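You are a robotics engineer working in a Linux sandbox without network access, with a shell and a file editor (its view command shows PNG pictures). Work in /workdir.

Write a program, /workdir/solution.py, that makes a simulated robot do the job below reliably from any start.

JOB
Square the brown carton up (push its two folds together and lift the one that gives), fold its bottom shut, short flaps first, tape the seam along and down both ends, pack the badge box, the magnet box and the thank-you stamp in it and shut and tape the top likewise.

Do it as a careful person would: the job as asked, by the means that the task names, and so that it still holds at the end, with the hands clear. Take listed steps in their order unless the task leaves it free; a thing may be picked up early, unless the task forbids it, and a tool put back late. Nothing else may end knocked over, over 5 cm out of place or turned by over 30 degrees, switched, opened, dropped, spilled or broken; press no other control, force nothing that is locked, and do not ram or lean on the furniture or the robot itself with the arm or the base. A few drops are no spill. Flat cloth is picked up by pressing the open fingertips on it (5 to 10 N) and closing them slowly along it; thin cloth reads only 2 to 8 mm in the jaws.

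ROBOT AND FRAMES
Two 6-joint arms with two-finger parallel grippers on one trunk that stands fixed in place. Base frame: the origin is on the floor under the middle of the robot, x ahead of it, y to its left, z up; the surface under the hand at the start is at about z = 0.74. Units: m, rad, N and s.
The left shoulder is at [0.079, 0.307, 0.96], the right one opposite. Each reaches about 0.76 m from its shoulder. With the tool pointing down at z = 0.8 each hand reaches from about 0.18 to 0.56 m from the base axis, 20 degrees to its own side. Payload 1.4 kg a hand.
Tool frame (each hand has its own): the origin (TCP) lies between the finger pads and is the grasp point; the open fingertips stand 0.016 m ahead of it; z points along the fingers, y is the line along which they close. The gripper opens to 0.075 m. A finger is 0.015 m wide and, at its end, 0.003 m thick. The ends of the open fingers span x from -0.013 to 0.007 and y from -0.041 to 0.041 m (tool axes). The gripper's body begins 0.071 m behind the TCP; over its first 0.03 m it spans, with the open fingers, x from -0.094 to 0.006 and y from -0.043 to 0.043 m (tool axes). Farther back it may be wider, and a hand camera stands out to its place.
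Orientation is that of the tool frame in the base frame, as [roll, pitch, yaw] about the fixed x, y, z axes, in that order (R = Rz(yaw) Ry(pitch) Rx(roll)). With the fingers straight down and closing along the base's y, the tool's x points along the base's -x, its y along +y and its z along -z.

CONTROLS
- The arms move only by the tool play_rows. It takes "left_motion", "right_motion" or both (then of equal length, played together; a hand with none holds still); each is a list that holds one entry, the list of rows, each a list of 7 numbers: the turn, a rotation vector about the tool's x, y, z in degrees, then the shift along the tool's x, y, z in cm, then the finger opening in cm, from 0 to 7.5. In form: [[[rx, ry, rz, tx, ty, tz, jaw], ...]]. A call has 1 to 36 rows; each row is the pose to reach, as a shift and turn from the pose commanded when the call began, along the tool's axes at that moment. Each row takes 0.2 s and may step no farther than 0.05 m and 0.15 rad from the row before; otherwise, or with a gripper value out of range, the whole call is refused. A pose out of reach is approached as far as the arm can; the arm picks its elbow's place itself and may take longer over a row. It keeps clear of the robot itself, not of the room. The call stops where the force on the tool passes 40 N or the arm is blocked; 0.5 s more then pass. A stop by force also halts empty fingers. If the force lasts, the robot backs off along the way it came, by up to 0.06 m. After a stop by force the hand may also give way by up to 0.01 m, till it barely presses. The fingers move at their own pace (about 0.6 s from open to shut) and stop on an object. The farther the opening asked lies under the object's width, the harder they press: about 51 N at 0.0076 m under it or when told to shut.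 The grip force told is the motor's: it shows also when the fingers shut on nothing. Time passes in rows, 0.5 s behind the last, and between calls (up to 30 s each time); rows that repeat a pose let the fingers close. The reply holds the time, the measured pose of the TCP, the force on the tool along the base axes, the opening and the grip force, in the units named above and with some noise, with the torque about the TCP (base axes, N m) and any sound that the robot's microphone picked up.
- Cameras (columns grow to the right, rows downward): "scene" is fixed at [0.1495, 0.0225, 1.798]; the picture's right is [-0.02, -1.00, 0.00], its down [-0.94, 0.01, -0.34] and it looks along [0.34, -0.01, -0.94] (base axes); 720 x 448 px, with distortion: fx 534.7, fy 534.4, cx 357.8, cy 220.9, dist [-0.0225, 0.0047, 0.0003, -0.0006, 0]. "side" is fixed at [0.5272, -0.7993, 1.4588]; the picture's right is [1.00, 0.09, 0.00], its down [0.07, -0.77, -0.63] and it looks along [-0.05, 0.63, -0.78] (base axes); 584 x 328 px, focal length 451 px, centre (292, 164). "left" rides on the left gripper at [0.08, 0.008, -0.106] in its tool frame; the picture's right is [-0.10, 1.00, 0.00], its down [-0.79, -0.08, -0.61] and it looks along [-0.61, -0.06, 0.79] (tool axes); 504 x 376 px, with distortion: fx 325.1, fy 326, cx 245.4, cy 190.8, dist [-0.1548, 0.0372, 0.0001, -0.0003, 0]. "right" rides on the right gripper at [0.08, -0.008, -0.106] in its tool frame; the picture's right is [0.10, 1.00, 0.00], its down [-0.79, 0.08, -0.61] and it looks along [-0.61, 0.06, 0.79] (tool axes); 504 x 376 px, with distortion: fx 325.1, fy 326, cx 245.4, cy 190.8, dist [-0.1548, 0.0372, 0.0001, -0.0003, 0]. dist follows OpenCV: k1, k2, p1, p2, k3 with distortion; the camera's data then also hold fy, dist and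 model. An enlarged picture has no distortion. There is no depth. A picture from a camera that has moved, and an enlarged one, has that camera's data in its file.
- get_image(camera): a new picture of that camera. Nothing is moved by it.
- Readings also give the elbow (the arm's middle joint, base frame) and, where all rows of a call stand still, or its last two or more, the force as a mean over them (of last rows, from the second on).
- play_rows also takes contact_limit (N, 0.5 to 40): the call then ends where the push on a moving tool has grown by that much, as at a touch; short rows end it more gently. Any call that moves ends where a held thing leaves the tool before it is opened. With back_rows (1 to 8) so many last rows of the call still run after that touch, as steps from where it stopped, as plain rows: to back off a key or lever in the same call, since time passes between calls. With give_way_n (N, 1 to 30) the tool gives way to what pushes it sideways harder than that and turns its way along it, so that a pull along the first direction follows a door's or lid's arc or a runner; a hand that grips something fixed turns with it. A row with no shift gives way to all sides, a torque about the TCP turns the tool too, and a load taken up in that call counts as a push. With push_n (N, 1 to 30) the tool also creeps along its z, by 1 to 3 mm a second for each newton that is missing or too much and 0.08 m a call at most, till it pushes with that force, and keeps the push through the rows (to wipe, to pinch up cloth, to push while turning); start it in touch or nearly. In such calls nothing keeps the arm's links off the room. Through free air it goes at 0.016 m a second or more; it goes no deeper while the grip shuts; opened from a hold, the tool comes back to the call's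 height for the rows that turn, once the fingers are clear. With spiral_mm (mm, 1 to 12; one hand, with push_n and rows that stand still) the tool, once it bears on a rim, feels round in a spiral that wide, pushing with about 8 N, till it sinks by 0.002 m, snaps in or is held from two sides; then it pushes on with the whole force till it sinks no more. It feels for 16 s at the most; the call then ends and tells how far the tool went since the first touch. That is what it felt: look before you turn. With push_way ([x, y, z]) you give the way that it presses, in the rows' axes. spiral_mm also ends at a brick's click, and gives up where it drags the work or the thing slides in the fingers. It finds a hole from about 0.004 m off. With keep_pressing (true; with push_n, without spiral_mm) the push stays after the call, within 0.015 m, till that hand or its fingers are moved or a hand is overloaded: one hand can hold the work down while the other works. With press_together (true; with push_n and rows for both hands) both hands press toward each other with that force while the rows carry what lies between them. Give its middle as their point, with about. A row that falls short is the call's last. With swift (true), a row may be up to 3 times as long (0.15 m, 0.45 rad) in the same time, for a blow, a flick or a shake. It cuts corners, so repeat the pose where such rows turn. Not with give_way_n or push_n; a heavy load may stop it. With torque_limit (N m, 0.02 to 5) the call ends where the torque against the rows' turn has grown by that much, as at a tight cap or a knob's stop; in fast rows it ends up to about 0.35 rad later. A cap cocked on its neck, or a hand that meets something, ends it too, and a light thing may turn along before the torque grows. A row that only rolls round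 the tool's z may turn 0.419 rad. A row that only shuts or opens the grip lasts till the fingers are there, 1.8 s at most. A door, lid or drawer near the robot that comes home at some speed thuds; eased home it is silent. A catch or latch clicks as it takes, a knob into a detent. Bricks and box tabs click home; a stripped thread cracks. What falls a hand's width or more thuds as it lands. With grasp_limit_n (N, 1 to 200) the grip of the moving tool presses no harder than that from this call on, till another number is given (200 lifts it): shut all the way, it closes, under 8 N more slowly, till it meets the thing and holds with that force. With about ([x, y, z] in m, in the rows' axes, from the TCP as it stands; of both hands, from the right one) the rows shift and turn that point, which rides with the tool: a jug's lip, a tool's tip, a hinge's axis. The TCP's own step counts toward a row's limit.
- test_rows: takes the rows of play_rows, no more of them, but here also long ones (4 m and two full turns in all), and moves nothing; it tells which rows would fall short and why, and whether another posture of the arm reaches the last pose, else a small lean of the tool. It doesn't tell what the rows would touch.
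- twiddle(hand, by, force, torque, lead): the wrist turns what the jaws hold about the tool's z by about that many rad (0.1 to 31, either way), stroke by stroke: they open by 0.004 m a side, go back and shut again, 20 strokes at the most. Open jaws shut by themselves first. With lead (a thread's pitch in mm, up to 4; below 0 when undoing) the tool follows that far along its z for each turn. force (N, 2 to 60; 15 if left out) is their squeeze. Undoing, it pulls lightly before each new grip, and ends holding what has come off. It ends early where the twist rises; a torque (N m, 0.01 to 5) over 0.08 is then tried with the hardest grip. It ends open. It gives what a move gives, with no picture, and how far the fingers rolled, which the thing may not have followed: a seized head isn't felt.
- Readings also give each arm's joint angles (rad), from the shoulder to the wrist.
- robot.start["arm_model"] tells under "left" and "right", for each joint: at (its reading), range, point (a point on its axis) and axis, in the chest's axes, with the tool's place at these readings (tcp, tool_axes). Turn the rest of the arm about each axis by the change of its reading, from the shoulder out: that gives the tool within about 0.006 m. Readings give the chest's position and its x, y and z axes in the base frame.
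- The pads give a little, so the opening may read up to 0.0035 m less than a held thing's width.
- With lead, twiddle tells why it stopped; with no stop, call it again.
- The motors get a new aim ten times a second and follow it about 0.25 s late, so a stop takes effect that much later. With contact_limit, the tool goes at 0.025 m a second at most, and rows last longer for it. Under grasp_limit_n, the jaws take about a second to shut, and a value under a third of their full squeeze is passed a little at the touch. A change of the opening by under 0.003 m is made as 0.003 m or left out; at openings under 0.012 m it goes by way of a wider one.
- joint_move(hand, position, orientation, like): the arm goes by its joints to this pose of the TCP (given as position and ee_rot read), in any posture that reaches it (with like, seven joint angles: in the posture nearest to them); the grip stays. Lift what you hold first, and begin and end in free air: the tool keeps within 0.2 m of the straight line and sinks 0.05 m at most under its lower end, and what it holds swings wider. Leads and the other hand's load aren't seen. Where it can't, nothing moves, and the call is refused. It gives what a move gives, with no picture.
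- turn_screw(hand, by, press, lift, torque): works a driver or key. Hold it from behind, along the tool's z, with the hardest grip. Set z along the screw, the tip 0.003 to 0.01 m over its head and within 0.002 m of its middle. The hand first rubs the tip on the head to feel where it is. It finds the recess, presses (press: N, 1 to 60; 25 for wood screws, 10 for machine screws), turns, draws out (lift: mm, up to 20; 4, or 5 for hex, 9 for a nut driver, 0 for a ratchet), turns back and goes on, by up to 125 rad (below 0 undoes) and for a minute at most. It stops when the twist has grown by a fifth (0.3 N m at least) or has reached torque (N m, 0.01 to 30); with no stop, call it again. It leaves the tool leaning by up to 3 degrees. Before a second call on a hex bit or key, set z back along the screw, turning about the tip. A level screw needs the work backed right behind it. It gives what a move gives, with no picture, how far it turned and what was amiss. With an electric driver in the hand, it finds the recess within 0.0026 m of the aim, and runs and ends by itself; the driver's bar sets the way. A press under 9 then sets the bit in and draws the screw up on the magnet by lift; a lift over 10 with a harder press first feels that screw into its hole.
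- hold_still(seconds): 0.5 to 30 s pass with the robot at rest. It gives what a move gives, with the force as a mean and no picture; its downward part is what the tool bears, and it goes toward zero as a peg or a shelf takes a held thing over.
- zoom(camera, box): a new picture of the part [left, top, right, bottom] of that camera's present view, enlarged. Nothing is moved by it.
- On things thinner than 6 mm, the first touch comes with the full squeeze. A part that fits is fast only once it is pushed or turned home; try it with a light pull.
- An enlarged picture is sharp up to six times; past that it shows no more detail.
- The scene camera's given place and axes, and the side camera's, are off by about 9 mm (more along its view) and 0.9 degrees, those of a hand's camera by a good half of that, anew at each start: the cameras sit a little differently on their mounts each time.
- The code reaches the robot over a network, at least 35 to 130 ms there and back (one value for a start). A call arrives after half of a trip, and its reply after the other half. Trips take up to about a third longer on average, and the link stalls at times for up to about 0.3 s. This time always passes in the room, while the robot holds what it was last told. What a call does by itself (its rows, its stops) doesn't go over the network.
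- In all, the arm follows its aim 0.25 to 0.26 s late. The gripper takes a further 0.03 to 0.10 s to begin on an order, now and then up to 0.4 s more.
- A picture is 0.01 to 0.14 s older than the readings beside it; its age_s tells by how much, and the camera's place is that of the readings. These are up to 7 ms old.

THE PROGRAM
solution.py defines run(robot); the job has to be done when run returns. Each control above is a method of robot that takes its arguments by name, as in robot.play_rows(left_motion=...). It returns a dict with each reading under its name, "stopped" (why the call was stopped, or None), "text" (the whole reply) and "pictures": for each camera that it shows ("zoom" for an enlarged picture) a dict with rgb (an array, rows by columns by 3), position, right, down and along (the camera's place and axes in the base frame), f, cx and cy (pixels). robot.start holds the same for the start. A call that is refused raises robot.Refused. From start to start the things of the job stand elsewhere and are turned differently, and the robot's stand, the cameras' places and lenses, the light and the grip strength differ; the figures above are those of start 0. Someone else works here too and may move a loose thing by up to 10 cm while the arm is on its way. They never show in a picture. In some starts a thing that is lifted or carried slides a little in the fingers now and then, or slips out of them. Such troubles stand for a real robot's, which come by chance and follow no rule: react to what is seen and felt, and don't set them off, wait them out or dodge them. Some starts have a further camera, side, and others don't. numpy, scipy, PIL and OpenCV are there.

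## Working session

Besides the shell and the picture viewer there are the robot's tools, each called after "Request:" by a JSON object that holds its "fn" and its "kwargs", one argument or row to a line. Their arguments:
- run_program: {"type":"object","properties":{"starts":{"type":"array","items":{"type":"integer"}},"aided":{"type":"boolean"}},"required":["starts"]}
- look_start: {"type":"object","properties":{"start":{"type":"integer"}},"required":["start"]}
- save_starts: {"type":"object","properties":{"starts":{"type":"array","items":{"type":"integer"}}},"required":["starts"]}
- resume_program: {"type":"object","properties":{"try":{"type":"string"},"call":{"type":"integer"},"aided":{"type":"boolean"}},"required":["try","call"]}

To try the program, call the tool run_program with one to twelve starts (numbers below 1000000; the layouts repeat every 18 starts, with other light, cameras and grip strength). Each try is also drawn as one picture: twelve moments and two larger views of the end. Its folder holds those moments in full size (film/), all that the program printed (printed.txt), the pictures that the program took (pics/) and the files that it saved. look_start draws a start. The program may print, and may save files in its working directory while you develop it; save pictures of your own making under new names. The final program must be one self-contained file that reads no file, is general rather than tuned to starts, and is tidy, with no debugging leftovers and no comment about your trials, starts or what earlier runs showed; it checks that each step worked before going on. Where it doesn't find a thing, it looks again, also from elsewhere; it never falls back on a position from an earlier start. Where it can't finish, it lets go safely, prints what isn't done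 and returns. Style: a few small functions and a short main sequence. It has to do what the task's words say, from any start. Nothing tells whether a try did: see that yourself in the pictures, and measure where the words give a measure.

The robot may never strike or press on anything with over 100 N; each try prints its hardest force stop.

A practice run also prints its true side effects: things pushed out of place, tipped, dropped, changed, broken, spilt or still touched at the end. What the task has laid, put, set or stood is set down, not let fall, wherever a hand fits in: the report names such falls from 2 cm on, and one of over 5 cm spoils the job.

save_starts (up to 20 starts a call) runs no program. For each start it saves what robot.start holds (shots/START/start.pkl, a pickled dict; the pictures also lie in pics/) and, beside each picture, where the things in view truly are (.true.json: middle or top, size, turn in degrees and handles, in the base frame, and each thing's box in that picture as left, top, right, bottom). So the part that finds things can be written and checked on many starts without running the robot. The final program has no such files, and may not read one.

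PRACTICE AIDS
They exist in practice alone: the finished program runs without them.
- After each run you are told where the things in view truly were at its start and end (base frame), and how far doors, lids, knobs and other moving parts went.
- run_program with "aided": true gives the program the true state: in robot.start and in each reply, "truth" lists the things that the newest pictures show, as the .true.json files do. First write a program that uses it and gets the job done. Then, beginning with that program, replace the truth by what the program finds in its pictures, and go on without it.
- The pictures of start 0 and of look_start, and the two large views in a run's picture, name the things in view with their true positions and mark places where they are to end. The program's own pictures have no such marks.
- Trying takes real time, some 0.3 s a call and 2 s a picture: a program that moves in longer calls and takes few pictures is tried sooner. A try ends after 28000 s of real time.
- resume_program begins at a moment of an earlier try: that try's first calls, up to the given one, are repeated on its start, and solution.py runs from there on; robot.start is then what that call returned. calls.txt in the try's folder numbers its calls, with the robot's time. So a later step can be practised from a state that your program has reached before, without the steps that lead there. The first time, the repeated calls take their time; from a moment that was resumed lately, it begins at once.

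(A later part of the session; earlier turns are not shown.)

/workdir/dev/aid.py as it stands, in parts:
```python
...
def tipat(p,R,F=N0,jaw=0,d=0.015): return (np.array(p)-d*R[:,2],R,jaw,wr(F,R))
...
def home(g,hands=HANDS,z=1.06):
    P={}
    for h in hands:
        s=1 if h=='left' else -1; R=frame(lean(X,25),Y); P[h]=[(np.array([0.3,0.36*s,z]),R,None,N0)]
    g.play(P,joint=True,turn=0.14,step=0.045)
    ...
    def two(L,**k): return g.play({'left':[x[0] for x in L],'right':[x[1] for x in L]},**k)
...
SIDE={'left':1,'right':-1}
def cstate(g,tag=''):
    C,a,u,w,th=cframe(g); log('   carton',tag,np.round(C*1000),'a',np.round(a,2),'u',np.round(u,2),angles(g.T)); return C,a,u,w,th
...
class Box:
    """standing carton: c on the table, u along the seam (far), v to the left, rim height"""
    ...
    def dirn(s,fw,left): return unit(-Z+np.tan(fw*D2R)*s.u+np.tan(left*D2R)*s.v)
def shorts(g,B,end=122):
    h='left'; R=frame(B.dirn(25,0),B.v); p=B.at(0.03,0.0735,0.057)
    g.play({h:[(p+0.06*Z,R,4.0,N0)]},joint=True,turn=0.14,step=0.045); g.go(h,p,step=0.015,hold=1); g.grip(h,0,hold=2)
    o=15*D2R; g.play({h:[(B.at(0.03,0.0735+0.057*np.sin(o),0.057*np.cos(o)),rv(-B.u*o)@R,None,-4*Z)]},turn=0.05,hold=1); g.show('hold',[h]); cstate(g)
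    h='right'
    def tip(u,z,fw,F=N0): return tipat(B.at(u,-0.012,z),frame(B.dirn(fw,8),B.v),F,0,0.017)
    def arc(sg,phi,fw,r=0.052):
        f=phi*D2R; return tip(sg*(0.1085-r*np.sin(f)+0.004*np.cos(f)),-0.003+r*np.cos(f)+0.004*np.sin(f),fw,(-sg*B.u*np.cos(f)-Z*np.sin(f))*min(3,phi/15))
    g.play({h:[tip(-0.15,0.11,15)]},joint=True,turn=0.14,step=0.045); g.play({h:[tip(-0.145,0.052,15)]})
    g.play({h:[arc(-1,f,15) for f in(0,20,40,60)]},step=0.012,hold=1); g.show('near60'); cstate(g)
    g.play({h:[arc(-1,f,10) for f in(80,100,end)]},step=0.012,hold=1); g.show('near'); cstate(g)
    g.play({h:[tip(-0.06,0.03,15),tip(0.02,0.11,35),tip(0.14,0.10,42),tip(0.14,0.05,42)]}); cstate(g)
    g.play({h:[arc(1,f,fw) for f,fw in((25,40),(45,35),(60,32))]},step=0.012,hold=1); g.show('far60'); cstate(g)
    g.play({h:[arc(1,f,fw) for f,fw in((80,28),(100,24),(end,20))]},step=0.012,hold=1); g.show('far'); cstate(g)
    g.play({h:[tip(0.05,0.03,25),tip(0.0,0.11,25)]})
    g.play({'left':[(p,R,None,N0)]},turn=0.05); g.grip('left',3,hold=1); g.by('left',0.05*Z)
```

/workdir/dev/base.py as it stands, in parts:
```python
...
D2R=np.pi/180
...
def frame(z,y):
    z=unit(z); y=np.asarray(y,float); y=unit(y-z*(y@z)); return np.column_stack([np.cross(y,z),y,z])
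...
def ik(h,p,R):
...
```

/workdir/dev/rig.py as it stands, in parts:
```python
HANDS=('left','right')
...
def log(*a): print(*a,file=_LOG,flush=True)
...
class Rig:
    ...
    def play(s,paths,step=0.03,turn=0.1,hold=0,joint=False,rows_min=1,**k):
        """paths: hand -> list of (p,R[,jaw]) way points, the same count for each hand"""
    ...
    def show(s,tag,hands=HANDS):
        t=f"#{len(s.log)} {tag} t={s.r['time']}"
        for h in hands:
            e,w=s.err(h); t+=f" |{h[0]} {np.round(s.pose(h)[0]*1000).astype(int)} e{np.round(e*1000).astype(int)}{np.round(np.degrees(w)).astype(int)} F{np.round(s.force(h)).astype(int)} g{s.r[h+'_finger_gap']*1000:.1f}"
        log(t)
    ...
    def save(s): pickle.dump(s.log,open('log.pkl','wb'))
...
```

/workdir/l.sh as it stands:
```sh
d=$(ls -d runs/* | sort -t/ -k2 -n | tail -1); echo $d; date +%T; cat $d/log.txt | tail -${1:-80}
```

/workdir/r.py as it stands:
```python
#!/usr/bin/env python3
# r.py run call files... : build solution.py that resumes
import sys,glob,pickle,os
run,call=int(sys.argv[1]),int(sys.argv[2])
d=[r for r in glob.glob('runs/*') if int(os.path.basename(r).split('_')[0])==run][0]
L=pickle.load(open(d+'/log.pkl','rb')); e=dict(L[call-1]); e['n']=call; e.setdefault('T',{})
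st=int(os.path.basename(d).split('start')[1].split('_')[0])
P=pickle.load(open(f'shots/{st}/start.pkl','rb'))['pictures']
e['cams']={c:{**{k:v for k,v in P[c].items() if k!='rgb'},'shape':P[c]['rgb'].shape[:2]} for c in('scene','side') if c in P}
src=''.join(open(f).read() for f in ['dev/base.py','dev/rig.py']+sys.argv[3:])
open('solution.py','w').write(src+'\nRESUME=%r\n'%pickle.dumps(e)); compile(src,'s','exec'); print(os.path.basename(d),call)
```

Request:
{"fn": "resume_program", "kwargs": {
  "try": "034_start1",
  "call": 79,
  "aided": true
}}

```text
start 1: the program ran to its end; ended at 162 s after 29 calls; force stops 0; side effects: order carton front bottom is still touched; picture: runs/035_start1/film.png
truly, at the start (base frame, m): brown carton middle [0.357, -0.127, 0.742], turned -89.0 degrees; badge box middle [0.262, 0.081, 0.755], turned 151.0 degrees; brown carton inside top [0.312, -0.127, 0.818], turned -89.0 degrees; magnet box middle [0.373, 0.115, 0.757], turned -135.0 degrees; thank-you stamp middle [0.578, -0.041, 0.752], turned -154.0 degrees; brown carton back wall middle [0.358, -0.277, 0.751], turned to 178.0 degrees (shut 90.0, open 0.0); brown carton back bottom flap middle [0.269, -0.277, 0.751], turned to 0.0 degrees (shut 90.0, open 0.0); brown carton front bottom flap middle [0.268, -0.128, 0.742], turned to 0.0 degrees (shut 90.0, open 0.0); brown carton left wall middle [0.356, -0.092, 0.748], turned to 2.0 degrees (shut 90.0, open 0.0); brown carton back top flap middle [0.447, -0.276, 0.751], turned to 0.0 degrees (shut 90.0, open 0.0); brown carton left bottom flap middle [0.271, -0.092, 0.748], turned to 0.0 degrees (shut 90.0, open 0.0); brown carton front top flap middle [0.445, -0.126, 0.742], turned to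 0.0 degrees (shut 90.0, open 0.0); brown carton left top flap middle [0.441, -0.091, 0.748], turned to 0.0 degrees (shut 90.0, open 0.0); teal tape gun middle [0.479, -0.595, 0.769], turned 20.0 degrees
truly, at the end (base frame, m): brown carton middle [0.333, 0.106, 0.866], turned -156.0 degrees; badge box middle [0.294, 0.38, 0.755], turned 180.0 degrees; brown carton inside top [0.364, 0.038, 0.915], turned -156.0 degrees; magnet box middle [0.38, 0.38, 0.757], turned -179.0 degrees; thank-you stamp middle [0.46, 0.373, 0.752], turned 176.0 degrees; brown carton front bottom flap middle [0.33, 0.113, 0.955], turned to -5.1 degrees (shut 90.0, open 0.0); brown carton left bottom flap middle [0.441, 0.079, 0.955], turned to 1.1 degrees (shut 90.0, open 0.0); brown carton back bottom flap middle [0.349, -0.048, 0.962], turned to -8.2 degrees (shut 90.0, open 0.0); brown carton left wall middle [0.443, 0.075, 0.87], turned to 71.2 degrees (shut 90.0, open 0.0); brown carton right bottom flap middle [0.238, -0.012, 0.955], turned to 1.0 degrees (shut 90.0, open 0.0); brown carton back wall middle [0.349, -0.047, 0.874], turned to 108.8 degrees (shut 90.0, open 0.0); brown carton front top flap middle [0.334, 0.103, 0.778], turned to -2.2 degrees (shut 90.0, open 0.0); brown carton left top flap middle [0.446, 0.071, 0.785], turned to -1.4 degrees (shut 90.0, open 0.0); brown carton right wall middle [0.239, -0.016, 0.87], turned to 71.2 degrees (shut 90.0, open 0.0); brown carton back top flap middle [0.351, -0.051, 0.785], turned to 0.0 degrees (shut 90.0, open 0.0); brown carton right top flap middle [0.24, -0.02, 0.785], turned to -1.4 degrees (shut 90.0, open 0.0)
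truly, parts that move: brown carton back wall turns from 90 (shut) to 0 (open) degrees: 178 at the start, 45 to 178 on the way, 108.8 at the end; brown carton back bottom flap turns from 90 (shut) to 0 (open) degrees: 0 at the start, -23.6 to 0 on the way, -8.2 at the end; brown carton front bottom flap turns from 90 (shut) to 0 (open) degrees: 0 at the start, -12.2 to 1 on the way, -5.1 at the end; brown carton left wall turns from 90 (shut) to 0 (open) degrees: 2 at the start, 2 to 135 on the way, 71.2 at the end; brown carton back top flap turns from 90 (shut) to 0 (open) degrees: 0 at the start, 0 to 0.1 on the way, 0 at the end; brown carton left bottom flap turns from 90 (shut) to 0 (open) degrees: 0 at the start, 0 to 7.6 on the way, 1.1 at the end; brown carton front top flap turns from 90 (shut) to 0 (open) degrees: 0 at the start, -2.6 to 8.7 on the way, -2.2 at the end; brown carton left top flap turns from 90 (shut) to 0 (open) degrees: 0 at the start, -3 to 0.3 on the way, -1.4 at the end
```

```bash
cd /workdir && ./l.sh 30 && ./m.py -c 3 -w 440 -k side -s 2
```

```text
runs/035_start1
00:31:56
   carton  [368.  33. 866.] a [-0. -0. -1.] u [0.91 0.41 0.  ] bB=-6 fB=0 lB=0 rB=-0 bT=0 fT=1 lT=0 rT=-0 bW=87 lW=93 rW=93
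#86 hold t=142.6 |l [356 134 971] e[-4  9 -1][2 1 0] F[ 2 -1  6] g2.3
   carton  [357.  40. 873.] a [ 0.04 -0.08 -1.  ] u [0.9  0.44 0.  ] bB=-6 fB=-6 lB=0 rB=-0 bT=0 fT=-1 lT=0 rT=-0 bW=94 lW=86 rW=86
#91 near60 t=148.5 |l [358 129 972] e[-2  4  0][1 0 0] F[ 1 -1  6] g2.7 |r [313  -7 956] e[ 3  1 -3][0 0 0] F[-3 -2  1] g0.0
   carton  [398.  70. 868.] a [ 0.02 -0.04 -1.  ] u [0.91 0.43 0.  ] bB=-6 fB=-10 lB=0 rB=8 bT=0 fT=0 lT=0 rT=-0 bW=54 lW=126 rW=126
#94 near t=150.6 |l [358 130 972] e[-2  4  0][1 0 0] F[ 2 -1  5] g2.7 |r [320  -4 931] e[ 6  2 25][ 2 -3  0] F[ 1 -2 12] g0.0
   carton  [401.  82. 866.] a [-0. -0. -1.] u [0.91 0.43 0.  ] bB=-6 fB=-12 lB=0 rB=9 bT=0 fT=6 lT=0 rT=-2 bW=45 lW=135 rW=135
   carton  [349.  34. 870.] a [ 0.02 -0.05 -1.  ] u [ 0.91  0.43 -0.  ] bB=-7 fB=-9 lB=2 rB=1 bT=0 fT=-1 lT=0 rT=-1 bW=102 lW=78 rW=78
#100 far60 t=156.5 |l [358 130 972] e[-2  4  0][1 0 0] F[ 1 -1  7] g2.7 |r [421  37 952] e[-5 -6 -6][-2  2  0] F[-2 -2  1] g0.0
   carton  [306.  36. 869.] a [ 0.02 -0.05 -1.  ] u [ 0.91  0.43 -0.  ] bB=-8 fB=-9 lB=5 rB=1 bT=0 fT=-1 lT=0 rT=-1 bW=135 lW=45 rW=45
#103 far t=158.6 |l [356 132 971] e[-3  6 -1][1 0 0] F[2 1 6] g2.7 |r [430  34 927] e[ 5 -9 21][ 0 -1 -1] F[-5 -7  8] g0.0
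   carton  [312.  40. 866.] a [-0.   -0.01 -1.  ] u [ 0.9   0.43 -0.  ] bB=-6 fB=-11 lB=8 rB=1 bT=0 fT=9 lT=-3 rT=-1 bW=128 lW=52 rW=52
  !! 107 left hand out of reach, approached as far as the arm can row 3 (row 3: the arm would meet the other arm; short by 0.005 m and 0.035 rad)
runs/035_start1 6 (1320, 580)
```

View /workdir/v/m.png

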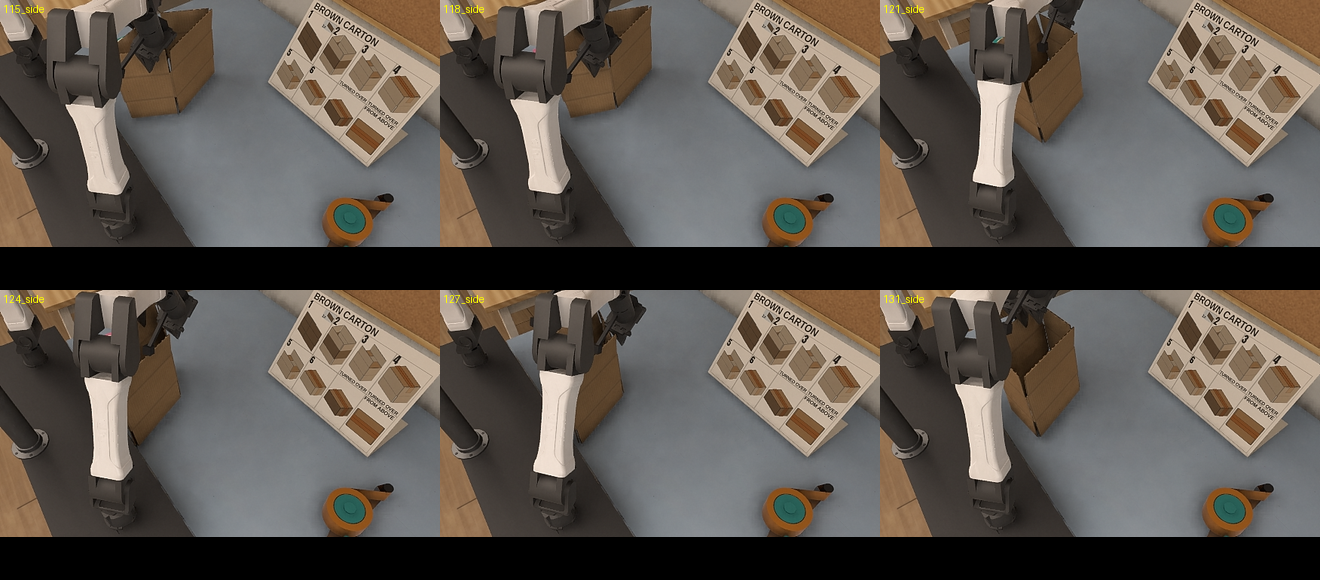

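```bash
cd /workdir && python3 - <<'E'
s=open('dev/aid.py').read()
s=s[:s.index('def shorts(')]
s+='''def two(g,L,**k): return g.play({h:[x[h] for x in L] for h in L[0]},**k)
def on_flap(B,e,half,z0,phi,r,off=0.004):
    f=phi*D2R; n=e*np.cos(f)+Z*np.sin(f)
    return B.c+half*e+z0*Z+r*(Z*np.cos(f)-e*np.sin(f))+off*n,-n
def shorts(g,B,end=122):
    def L(phi,off=0.006,up=0):
        p,n=on_flap(B,B.u,0.1085,-0.003,phi,0.052,off); return tipat(p+up*Z+0.004*B.v,frame(B.dirn(0,-35),B.u),n*min(2.5,phi/15),0,0.017)
    def Rn(phi,off=0.012,up=0,fw=30):
        p,n=on_flap(B,-B.u,0.1085,-0.003,phi,0.052,off); return tipat(p+up*Z,frame(B.dirn(fw,5),B.v),n*min(2.5,phi/15),0,0.017)
    def Rf(phi,off=0.004,up=0,fw=25):
        p,n=on_flap(B,B.u,0.1085,-0.003,phi,0.052,off); return tipat(p+up*Z,frame(B.dirn(fw,5),B.v),n*2.5*(off<0.01),0,0.017)
    both=lambda *a:{'left':L(*a),'right':Rn(*a)}
    log([np.round(ik(h,*x[h][:2])[1],2) for x in(both(0,0.03,0.05),both(0),both(85)) for h in HANDS])
    two(g,[both(0,0.03,0.06)],joint=True,turn=0.14,step=0.045); two(g,[both(0,0.03)],hold=1)
    two(g,[both(f) for f in(0,15,30)],step=0.008,hold=1); g.show('30'); cstate(g)
    two(g,[both(f,0.005) for f in(45,60,75,88)],step=0.012,hold=1); g.show('88'); cstate(g)
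    two(g,[{'left':L(0,0.03,0.04),'right':Rn(88,0.005)}]); home(g,['left'])
    g.play({'right':[Rn(105,0.004,0,20),Rn(end,0.004,0,12)]},step=0.012,hold=1); g.show('near'); cstate(g)
    g.play({'right':[Rn(60,0.01,0.02,20),Rf(50,0.03,0.02,35)]}); cstate(g)
    g.play({'right':[Rf(60,0.004,0,32),Rf(90),Rf(end,0.004,0,20)]},step=0.012,hold=1); g.show('far'); cstate(g)
    g.play({'right':[Rf(60,0.03,0.04)]})
def longs(g,B,end=90):
    def both(phi,off=0.006,up=0):
        o={}
        for h,s in SIDE.items():
            p,n=on_flap(B,s*B.v,0.0735,0,phi,0.048,off); z=B.dirn(10 if s>0 else 25,-s*(20+phi/5)); o[h]=tipat(p+up*Z,frame(z,B.v),n*min(4,phi/12),0,0.017)
        return o
    log([np.round(ik(h,*x[h][:2])[1],2) for x in(both(0,0.03,0.05),both(0),both(85)) for h in HANDS])
    two(g,[both(0,0.03,0.06)],joint=True,turn=0.14,step=0.045); two(g,[both(0,0.03)],hold=1)
    two(g,[both(f) for f in(0,15,30)],step=0.008,hold=1); g.show('30'); cstate(g)
    two(g,[both(f,0.004) for f in(45,60,75,end)],step=0.012,hold=1); g.show('90'); cstate(g)
    two(g,[both(50,0.01),both(20,0.03,0.04)]); cstate(g)
'''
open('dev/aid.py','w').write(s)
E
cat > dev/e16.py <<'E'
def run(robot):
    g=Rig(robot); B=Box(g,0.917); shorts(g,B); B=Box(g,0.917); longs(g,B); g.save()
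E
./r.py 34 79 dev/gun.py dev/aid.py dev/e16.py
```

```text
034_start1 79
```

Request:
{"fn": "resume_program", "kwargs": {
  "try": "034_start1",
  "call": 79,
  "aided": true
}}

```text
start 1: the program ran to its end; ended at 165 s after 35 calls; force stops 0; side effects: none; picture: runs/036_start1/film.png
truly, at the start (base frame, m): brown carton middle [0.357, -0.127, 0.742], turned -89.0 degrees; badge box middle [0.262, 0.081, 0.755], turned 151.0 degrees; brown carton inside top [0.312, -0.127, 0.818], turned -89.0 degrees; magnet box middle [0.373, 0.115, 0.757], turned -135.0 degrees; thank-you stamp middle [0.578, -0.041, 0.752], turned -154.0 degrees; brown carton back wall middle [0.358, -0.277, 0.751], turned to 178.0 degrees (shut 90.0, open 0.0); brown carton back bottom flap middle [0.269, -0.277, 0.751], turned to 0.0 degrees (shut 90.0, open 0.0); brown carton front bottom flap middle [0.268, -0.128, 0.742], turned to 0.0 degrees (shut 90.0, open 0.0); brown carton left wall middle [0.356, -0.092, 0.748], turned to 2.0 degrees (shut 90.0, open 0.0); brown carton back top flap middle [0.447, -0.276, 0.751], turned to 0.0 degrees (shut 90.0, open 0.0); brown carton left bottom flap middle [0.271, -0.092, 0.748], turned to 0.0 degrees (shut 90.0, open 0.0); brown carton front top flap middle [0.445, -0.126, 0.742], turned to 0.0 degrees (shut 90.0, open 0.0); brown carton left top flap middle [0.441, -0.091, 0.748], turned to 0.0 degrees (shut 90.0, open 0.0); teal tape gun middle [0.479, -0.595, 0.769], turned 20.0 degrees
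truly, at the end (base frame, m): brown carton middle [0.337, 0.099, 0.866], turned -139.0 degrees; badge box middle [0.294, 0.38, 0.755], turned 180.0 degrees; brown carton inside top [0.388, 0.041, 0.911], turned -139.0 degrees; magnet box middle [0.38, 0.38, 0.757], turned -179.0 degrees; thank-you stamp middle [0.46, 0.373, 0.752], turned 176.0 degrees; brown carton back bottom flap middle [0.429, -0.03, 0.955], turned to -5.8 degrees (shut 90.0, open 0.0); brown carton front bottom flap middle [0.338, 0.098, 0.955], turned to 1.2 degrees (shut 90.0, open 0.0); brown carton right bottom flap middle [0.324, -0.018, 0.932], turned to 60.9 degrees (shut 90.0, open 0.0); brown carton left bottom flap middle [0.462, 0.106, 0.951], turned to 8.0 degrees (shut 90.0, open 0.0); brown carton back wall middle [0.426, -0.027, 0.867], turned to 95.7 degrees (shut 90.0, open 0.0); brown carton right wall middle [0.297, -0.037, 0.866], turned to 84.3 degrees (shut 90.0, open 0.0); brown carton left wall middle [0.467, 0.109, 0.866], turned to 84.3 degrees (shut 90.0, open 0.0); brown carton back top flap middle [0.426, -0.026, 0.778], turned to 0.3 degrees (shut 90.0, open 0.0); brown carton front top flap middle [0.338, 0.098, 0.778], turned to 0.9 degrees (shut 90.0, open 0.0); brown carton right top flap middle [0.297, -0.037, 0.782], turned to 0.0 degrees (shut 90.0, open 0.0); brown carton left top flap middle [0.467, 0.109, 0.782], turned to 0.2 degrees (shut 90.0, open 0.0)
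truly, parts that move: brown carton back wall turns from 90 (shut) to 0 (open) degrees: 178 at the start, 87 to 178 on the way, 95.7 at the end; brown carton back bottom flap turns from 90 (shut) to 0 (open) degrees: 0 at the start, -5.8 to 0 on the way, -5.8 at the end; brown carton front bottom flap turns from 90 (shut) to 0 (open) degrees: 0 at the start, -9.2 to 2.1 on the way, 1.2 at the end; brown carton left wall turns from 90 (shut) to 0 (open) degrees: 2 at the start, 2 to 93 on the way, 84.3 at the end; brown carton back top flap turns from 90 (shut) to 0 (open) degrees: 0 at the start, 0 to 11.4 on the way, 0.3 at the end; brown carton left bottom flap turns from 90 (shut) to 0 (open) degrees: 0 at the start, 0 to 27.3 on the way, 8 at the end; brown carton front top flap turns from 90 (shut) to 0 (open) degrees: 0 at the start, -11.5 to 1.4 on the way, 0.9 at the end; brown carton left top flap turns from 90 (shut) to 0 (open) degrees: 0 at the start, 0 to 0.3 on the way, 0.2 at the end
```

```bash
cd /workdir && ./l.sh 30 && ./m.py -c 4 -w 380 -k scene -s 2
```

```text
runs/036_start1
00:34:21
   carton  [368.  33. 866.] a [-0. -0. -1.] u [0.91 0.41 0.  ] bB=-6 fB=0 lB=0 rB=-0 bT=0 fT=1 lT=0 rT=-0 bW=87 lW=93 rW=93
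[np.float64(0.37), np.float64(0.53), np.float64(0.65), np.float64(0.74), np.float64(0.91), np.float64(0.89)]
#84 30 t=139.1 |l [452  87 975] e[ 9  6 -1][ 1 -2  1] F[7 0 2] g0.0 |r [266 -12 972] e[-11  -2  -8][-1  2  1] F[-6 -3 -1] g0.0
   carton  [368.  30. 866.] a [-0. -0. -1.] u [0.9  0.44 0.  ] bB=-6 fB=0 lB=15 rB=14 bT=0 fT=1 lT=0 rT=-0 bW=87 lW=93 rW=93
#87 88 t=141.4 |l [452  80 956] e[37 11 21][ 1 -9  3] F[6 4 6] g0.0 |r [289  -4 937] e[-20 -10   2][-2  4  2] F[-6 -3 10] g0.0
   carton  [369.  30. 866.] a [-0. -0. -1.] u [0.89 0.45 0.  ] bB=-6 fB=-1 lB=27 rB=71 bT=1 fT=0 lT=0 rT=-0 bW=87 lW=93 rW=93
#92 near t=147.1 |l [ 299  358 1062] e[-1 -2  2][0 0 0] F[1 0 2] g0.0 |r [311  14 917] e[ 2  9 11][ 2 -1  0] F[-1 -2  6] g0.0
   carton  [388.  50. 867.] a [-0. -0. -1.] u [0.89 0.45 0.  ] bB=-6 fB=-1 lB=10 rB=120 bT=0 fT=1 lT=0 rT=-0 bW=89 lW=91 rW=91
   carton  [381.  50. 866.] a [-0. -0. -1.] u [0.86 0.52 0.  ] bB=-6 fB=-1 lB=10 rB=61 bT=1 fT=1 lT=0 rT=-0 bW=93 lW=87 rW=87
#98 far t=152.7 |l [ 298  358 1061] e[-2 -2  1][0 0 0] F[2 0 1] g0.0 |r [426  57 907] e[6 2 1][ 0 -2  0] F[-4 -4  0] g0.0
   carton  [382.  50. 868.] a [-0.01 -0.01 -1.  ] u [ 0.85  0.52 -0.01] bB=-6 fB=-1 lB=8 rB=61 bT=1 fT=1 lT=0 rT=-0 bW=93 lW=87 rW=87
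  ?? unreachable right [0.4342 0.0608 1.0213] [0.763  0.972  0.2402 1.4913 1.6384 0.3112]
   carton  [384.  50. 866.] a [-0. -0. -1.] u [0.85 0.53 0.  ] bB=-6 fB=-1 lB=8 rB=61 bT=1 fT=1 lT=0 rT=-0 bW=93 lW=87 rW=87
[np.float64(0.43), np.float64(0.32), np.float64(0.64), np.float64(0.57), np.float64(0.88), np.float64(0.78)]
#106 30 t=160.3 |l [335 117 966] e[-13  16 -11][4 4 1] F[-3  6  4] g0.0 |r [422 -22 967] e[ 11 -16  -9][-4 -2 -2] F[ 3 -6  4] g0.0
   carton  [382.  54. 866.] a [-0. -0. -1.] u [0.84 0.54 0.  ] bB=-2 fB=2 lB=8 rB=61 bT=1 fT=0 lT=0 rT=-0 bW=94 lW=86 rW=86
#109 90 t=162.8 |l [336 104 924] e[-27  25 -11][5 7 1] F[-7 12 21] g0.0 |r [433 -30 928] e[ 36 -47  -6][-9 -6 -7] F[  6 -11  12] g0.0
   carton  [390.  42. 865.] a [-0. -0. -1.] u [0.84 0.55 0.  ] bB=-5 fB=-9 lB=8 rB=61 bT=11 fT=-12 lT=0 rT=-0 bW=93 lW=87 rW=87
   carton  [378.  42. 871.] a [ 0.03 -0.04 -1.  ] u [0.83 0.56 0.  ] bB=-6 fB=1 lB=8 rB=61 bT=0 fT=1 lT=0 rT=0 bW=95 lW=85 rW=85
runs/036_start1 9 (1520, 750)
```

View /workdir/v/m.png

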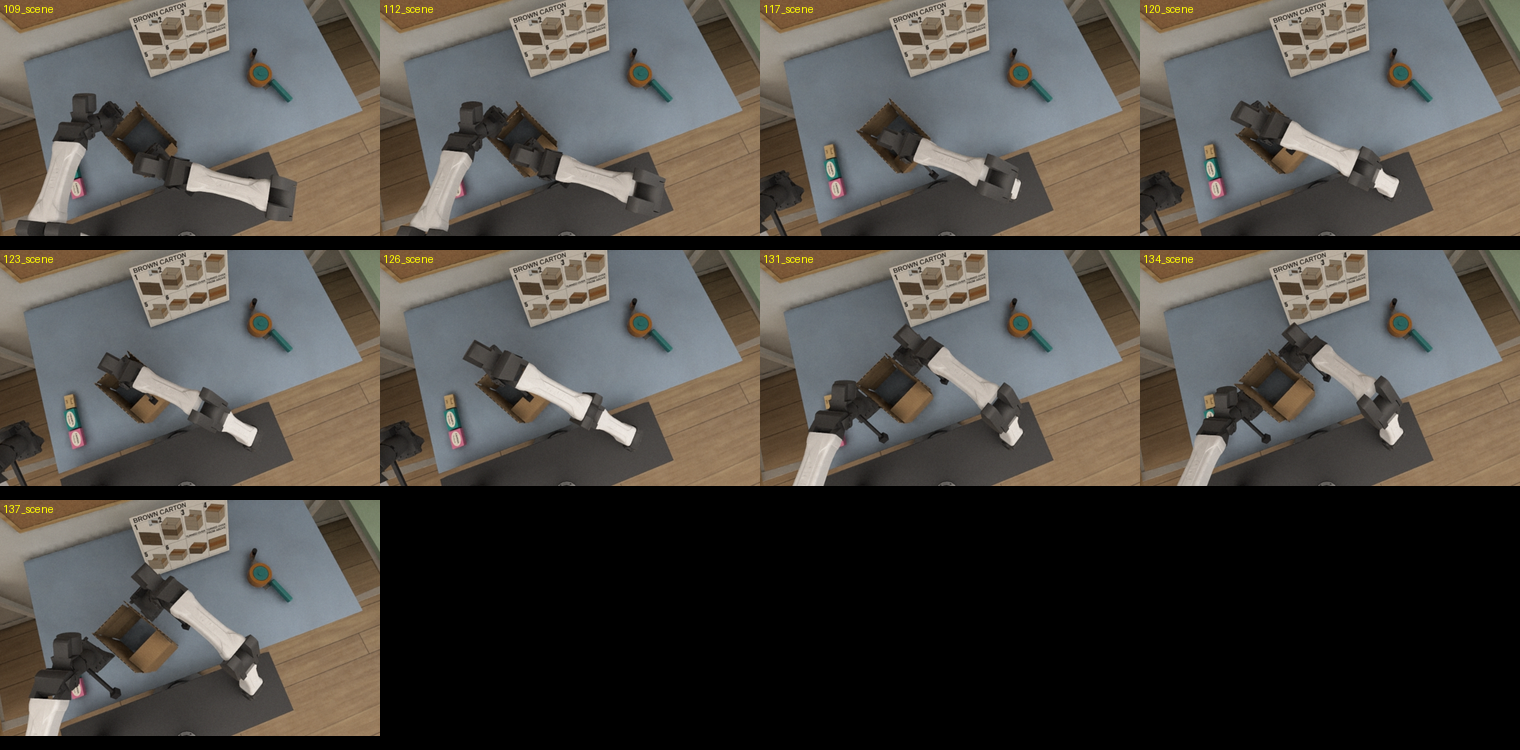

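```bash
cd /workdir && ls && cat dev/base.py dev/rig.py
```

```text
b.sh
dev
l.sh
m.py
pics
r.py
runs
shots
solution.py
start0
v
import numpy as np, json, pickle, time
from scipy.spatial.transform import Rotation as Rot
np.set_printoptions(precision=4,suppress=True,linewidth=200)
X,Y,Z=np.eye(3)
D2R=np.pi/180
def rv(v): return Rot.from_rotvec(v).as_matrix()
def logr(R): return Rot.from_matrix(R).as_rotvec()
def rpy(a): return Rot.from_euler('xyz',a).as_matrix()
def unit(v): v=np.asarray(v,float); return v/np.linalg.norm(v)
def frame(z,y):
    z=unit(z); y=np.asarray(y,float); y=unit(y-z*(y@z)); return np.column_stack([np.cross(y,z),y,z])
def Rx(a): c,s=np.cos(a),np.sin(a); return np.array([[1,0,0],[0,c,-s],[0,s,c]])
def Ry(a): c,s=np.cos(a),np.sin(a); return np.array([[c,0,s],[0,1,0],[-s,0,c]])
def Rz(a): c,s=np.cos(a),np.sin(a); return np.array([[c,-s,0],[s,c,0],[0,0,1]])
QLO=np.array([-2.583,-1.536,0.035,-1.536,0.035,-2.059]); QHI=np.array([3.019,2.059,3.054,1.536,3.107,2.059])
MIR=np.diag([1.,-1,1]); T0=np.array([[1.,0,0],[0,0,1],[0,-1,0]])
def fk(h,q,links=False):
    R=Rz(q[0]); p0=np.array([0.06,-0.3,0.96]); p1=p0+R@[0.02,0,0]; ax=[Z,R[:,1],R[:,1],R[:,1]]
    R=R@Ry(q[1]); p2=p1+R@[0,0,0.264]
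    R=R@Ry(q[2]); p3=p2+R@[-0.06,0,0.245]
    R=R@Ry(q[3]); w=p3+R@[0,0,0.074]; ax.append(R[:,0])
    R=R@Rx(q[4]); ax.append(R[:,1]); R=R@Ry(q[5])@T0
    p=w+R@[0.044,0,0.1663]
    P=np.array([p0,p1,p2,p3,w,w]); ax=np.array(ax)
    if h=='left': p=MIR@p; R=MIR@R@MIR; P=P@MIR; ax=-ax@MIR
    return (p,R,P,ax) if links else (p,R)
def ik(h,p,R):
    p=np.asarray(p,float)
    if h=='left': p=MIR@p; R=MIR@R@MIR
    w=p-R@[0.044,0,0.1663]-[0.06,-0.3,0.96]
    q1=np.arctan2(w[1],w[0]); M=Rz(-q1)@R; z=M[:,2]
    q5=np.arccos(np.clip(z[1],-1,1)); s=np.arctan2(z[0],z[2])
    if s<-1.0: s+=2*np.pi
    N=(Ry(s)@Rx(q5)).T@M@T0.T; q6=np.arctan2(N[0,2],N[0,0])
    a=np.hypot(w[0],w[1])-0.02-0.074*np.sin(s); b=w[2]-0.074*np.cos(s)
    l1=0.264; l2=np.hypot(0.06,0.245); d=np.hypot(a,b)
    c=(d*d-l1*l1-l2*l2)/(2*l1*l2); e=np.arccos(np.clip(c,-1,1))
    q2=np.arctan2(a,b)-np.arctan2(l2*np.sin(e),l1+l2*np.cos(e)); q3=e+np.arctan2(0.06,0.245)
    q=np.array([q1,q2,q3,s-q2-q3,q5,q6])
    m=min((q-QLO).min(),(QHI-q).min(),(l1+l2-d)*20)
    return q,m
def jq(r,h): return np.array(r[h+'_joint angles'])[[0,1,3,4,5,6]]
def jac(h,q,at=None):
    p,R,P,ax=fk(h,q,True)
    return np.vstack([np.cross(ax,(p if at is None else at)-P).T,ax.T])
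HANDS=('left','right')
_LOG=open('log.txt','w')
def log(*a): print(*a,file=_LOG,flush=True)
def lerp(a,b,t):
    return (a[0]+(b[0]-a[0])*t, a[1]@rv(logr(a[1].T@b[1])*t))
KP=np.array([80,80,80,10,10,10.])
BAND=np.radians([0.3,1.3,1.0,1.2,0.95,0.85])
class Rig:
    def __init__(s,robot):
        s.robot=robot; s.r=robot.start; s.log=[]; s.T=truth(s.r)
        s.cmd={}; s.aim={}; s.lead={}; s.jaw={}; s.push={}; s.load={h:(0,np.zeros(3)) for h in HANDS}; s.mem={}
        if 'left_position' not in s.r: s.r=pickle.loads(RESUME)['r']
        for h in HANDS: s.resync(h); s.jaw[h]=s.r[h+'_finger_gap']*100
        if 'RESUME' in globals():
            e=pickle.loads(RESUME); s.log=[None]*e['n']; s.cams=e['cams']; s.T={**e['T'],**s.T}
            s.cmd,s.aim,s.lead,s.jaw,s.push=[e[k] for k in('cmd','aim','lead','jaw','push')]; s.load=e.get('load',s.load); s.mem=e.get('mem',{})
    def state(s): return pickle.dumps((s.cmd,s.aim,s.lead,s.jaw))
    def resync(s,h): s.cmd[h]=s.aim[h]=s.pose(h); s.lead[h]=np.zeros(6); s.push[h]=np.zeros(6)
    def command(s,h,q,w):
        W,c=s.load[h]; w=w+np.r_[W*Z,np.cross(fk(h,q)[1]@c,W*Z)]
        return fk(h,np.clip(q+s.lead[h]+jac(h,q).T@w/KP,QLO+0.005,QHI-0.005))
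    def pose(s,h): return np.array(s.r[h+'_position']),rpy(s.r[h+'_ee_rot'])
    def force(s,h): return np.array(s.r.get(h+'_mean force',s.r[h+'_ft_force']))
    def note(s,r,tag=''):
        s.r=r
        if 'truth' in r: s.T.update(truth(r))
        s.log.append(dict(r={k:v for k,v in r.items() if k!='pictures'},cmd=dict(s.cmd),aim=dict(s.aim),lead=dict(s.lead),push=dict(s.push),T=dict(s.T),jaw=dict(s.jaw),load=dict(s.load),mem=dict(s.mem),tag=tag))
        for k,v in r.items():
            if k!='stops so far' and not k.startswith('stopped in') and (k=='stopped' and v or isinstance(v,str) and k not in('text','stopped') or 'sound' in k): log('  !!',len(s.log),k,v)
        return r
    def send(s,rows,**k):
        out={h:[] for h in rows}; last=dict(s.cmd)
        for i in range(len(next(iter(rows.values())))):
            m=max(int(max(np.linalg.norm(rows[h][i][0]-last[h][0])/0.048,np.linalg.norm(logr(last[h][1].T@rows[h][i][1]))/0.145))+1 for h in rows)
            for h in rows:
                out[h]+=[lerp(last[h],rows[h][i],j/m)+(rows[h][i][2],) for j in range(1,m+1)]; last[h]=rows[h][i]
        N=len(out[h]); size=int(np.ceil(N/np.ceil(N/36)))
        for a in range(0,N,size):
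            kw={}
            for h in out:
                p0,R0=s.cmd[h]
                kw[h+'_motion']=[[[float(x) for x in (*np.degrees(logr(R0.T@R)),*(100*R0.T@(p-p0)),np.clip(j,0,7.5))] for p,R,j in out[h][a:a+size]]]
            r=s.robot.play_rows(**kw,**k)
            for h in out:
                p,R,j=out[h][a:a+size][-1]; s.cmd[h]=(p,R); s.jaw[h]=j
            if r['stopped'] or any('out of reach' in k for k in r):
                s.r=r
                for h in out: s.resync(h)
            s.note(r)
            if any('out of reach' in k for k in r) and getattr(s,'strict',True): s.pic('side'); s.save(); raise SystemExit
            if r['stopped'] or any('out of reach' in k for k in r): break
        return r
    def play(s,paths,step=0.03,turn=0.1,hold=0,joint=False,rows_min=1,**k):
        """paths: hand -> list of (p,R[,jaw]) way points, the same count for each hand"""
        n=len(next(iter(paths.values()))); rows={h:[] for h in paths}; jaw=dict(s.jaw)
        for i in range(n):
            m=rows_min
            for h,P in paths.items():
                m=max(m,int(np.ceil(max(np.linalg.norm(np.array(P[i][0])-s.aim[h][0])/step,np.linalg.norm(logr(s.aim[h][1].T@P[i][1]))/turn))))
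                if joint: m=max(m,int(np.abs(ik(h,*P[i][:2])[0]-ik(h,*s.aim[h])[0]).max()/turn))
            for h,P in paths.items():
                g=(np.array(P[i][0],float),P[i][1])
                if len(P[i])>2 and P[i][2] is not None: jaw[h]=P[i][2]
                q0=qa=ik(h,*s.aim[h])[0]; qb=ik(h,*g)[0]; bad=None
                wa=s.push[h]; wb=np.r_[P[i][3],np.zeros(3)][:6] if len(P[i])>3 else wa
                for j in range(1,m+1):
                    q,mm=(qa+(qb-qa)*j/m,1) if joint else ik(h,*lerp(s.aim[h],g,j/m))
                    if mm<0 or np.abs(q-q0).max()>0.5: bad=q
                    s.lead[h]=np.clip(s.lead[h]+6*(q-q0),np.minimum(-BAND,s.lead[h]),np.maximum(BAND,s.lead[h])); q0=q
                    rows[h].append(s.command(h,q,wa+(wb-wa)*j/m)+(jaw[h],))
                if bad is not None:
                    log('  ?? unreachable',h,g[0],bad); s.nbad=getattr(s,'nbad',0)+1
                    if s.nbad>6: s.save(); raise SystemExit
                s.aim[h]=g; s.push[h]=wb
        for h in rows: rows[h]+=[rows[h][-1]]*hold
        return s.send(rows,**k)
    def go(s,h,p,R=None,jaw=None,**k):
        return s.play({h:[(p,s.aim[h][1] if R is None else R,jaw)]},**k)
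    def by(s,h,d,**k): return s.go(h,s.aim[h][0]+d,**k)
    def grip(s,h,jaw,hold=3,**k): return s.send({h:[s.cmd[h]+(jaw,)]*hold},**k)
    def jump(s,h,p,R):
        r=s.robot.joint_move(hand=h,position=[float(x) for x in p],orientation=[float(x) for x in Rot.from_matrix(R).as_euler('xyz')])
        s.cmd[h]=s.aim[h]=(np.array(p,float),R); s.lead[h]=np.zeros(6); return s.note(r)
    def err(s,h):
        a=s.pose(h); return a[0]-s.aim[h][0], logr(a[1]@s.aim[h][1].T)
    def settle(s,hands=HANDS,n=2,tol=0.0015):
        for i in range(n):
            rows={}
            for h in hands:
                e,w=s.err(h)
                if np.linalg.norm(e)<tol and np.linalg.norm(w)<tol*10: continue
                qa=ik(h,*s.aim[h])[0]; e=qa-ik(h,*s.pose(h))[0]; pull=s.lead[h]+e
                new=np.where((pull*e>0)&(np.abs(pull)>0.7*BAND),pull,0.9*BAND*np.sign(e))
                s.lead[h]=np.where(np.abs(e)>0.12*BAND,new,s.lead[h])
                rows[h]=[s.command(h,qa,s.push[h])+(s.jaw[h],)]*2
            if not rows: break
            s.send(rows)
    def show(s,tag,hands=HANDS):
        t=f"#{len(s.log)} {tag} t={s.r['time']}"
        for h in hands:
            e,w=s.err(h); t+=f" |{h[0]} {np.round(s.pose(h)[0]*1000).astype(int)} e{np.round(e*1000).astype(int)}{np.round(np.degrees(w)).astype(int)} F{np.round(s.force(h)).astype(int)} g{s.r[h+'_finger_gap']*1000:.1f}"
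        log(t)
    def pic(s,cam,box=None):
        r=s.robot.get_image(camera=cam) if box is None else s.robot.zoom(camera=cam,box=[int(b) for b in box])
        if 'truth' in r: s.T.update(truth(r))
        p=r['pictures'][cam if box is None else 'zoom']
        s.log.append(dict(truth=r.get('truth'),tag='pic',cam=cam,box=box,cmd=dict(s.cmd),aim=dict(s.aim),lead=dict(s.lead),push=dict(s.push),T=dict(s.T),jaw=dict(s.jaw),load=dict(s.load),mem=dict(s.mem),r={k:v for k,v in s.r.items() if k!='pictures'}))
        return p
    def zoom_at(s,cam,p,size):
        c=s.cams[cam] if hasattr(s,'cams') and cam in s.cams else None
        if c is None:
            c=s.robot.start['pictures'].get(cam) if cam in('scene','side') else None
            if c is None: c=s.pic(cam)
            s.cams={**getattr(s,'cams',{}),cam:c}
        d=np.array(p)-c['position']; z=d@c['along']; u=c['cx']+c['f']*(d@c['right'])/z; v=c['cy']+c['f']*(d@c['down'])/z; w=c['f']*size/z/2
        H,W=c['rgb'].shape[:2] if 'rgb' in c else c['shape']
        return s.pic(cam,[max(0,u-w*1.4),max(0,v-w*.9),min(W,u+w*1.4),min(H,v+w*.9)])
    def save(s): pickle.dump(s.log,open('log.pkl','wb'))
def truth(r): return {t['name'].replace('brown carton','c').strip():t for t in r.get('truth',[])}
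def angles(T): return ' '.join(f"{k[2]}{'B' if 'bottom' in k else 'T' if 'top' in k else 'W'}={t['now']:.0f}" for k,t in sorted(T.items(),key=lambda kt:(kt[0].split()[2:],kt[0])) if 'now' in t)
def wr(F,R,at=0.012):
    F=np.array(F,float); return np.r_[F,np.cross(at*R[:,2],F)]
```

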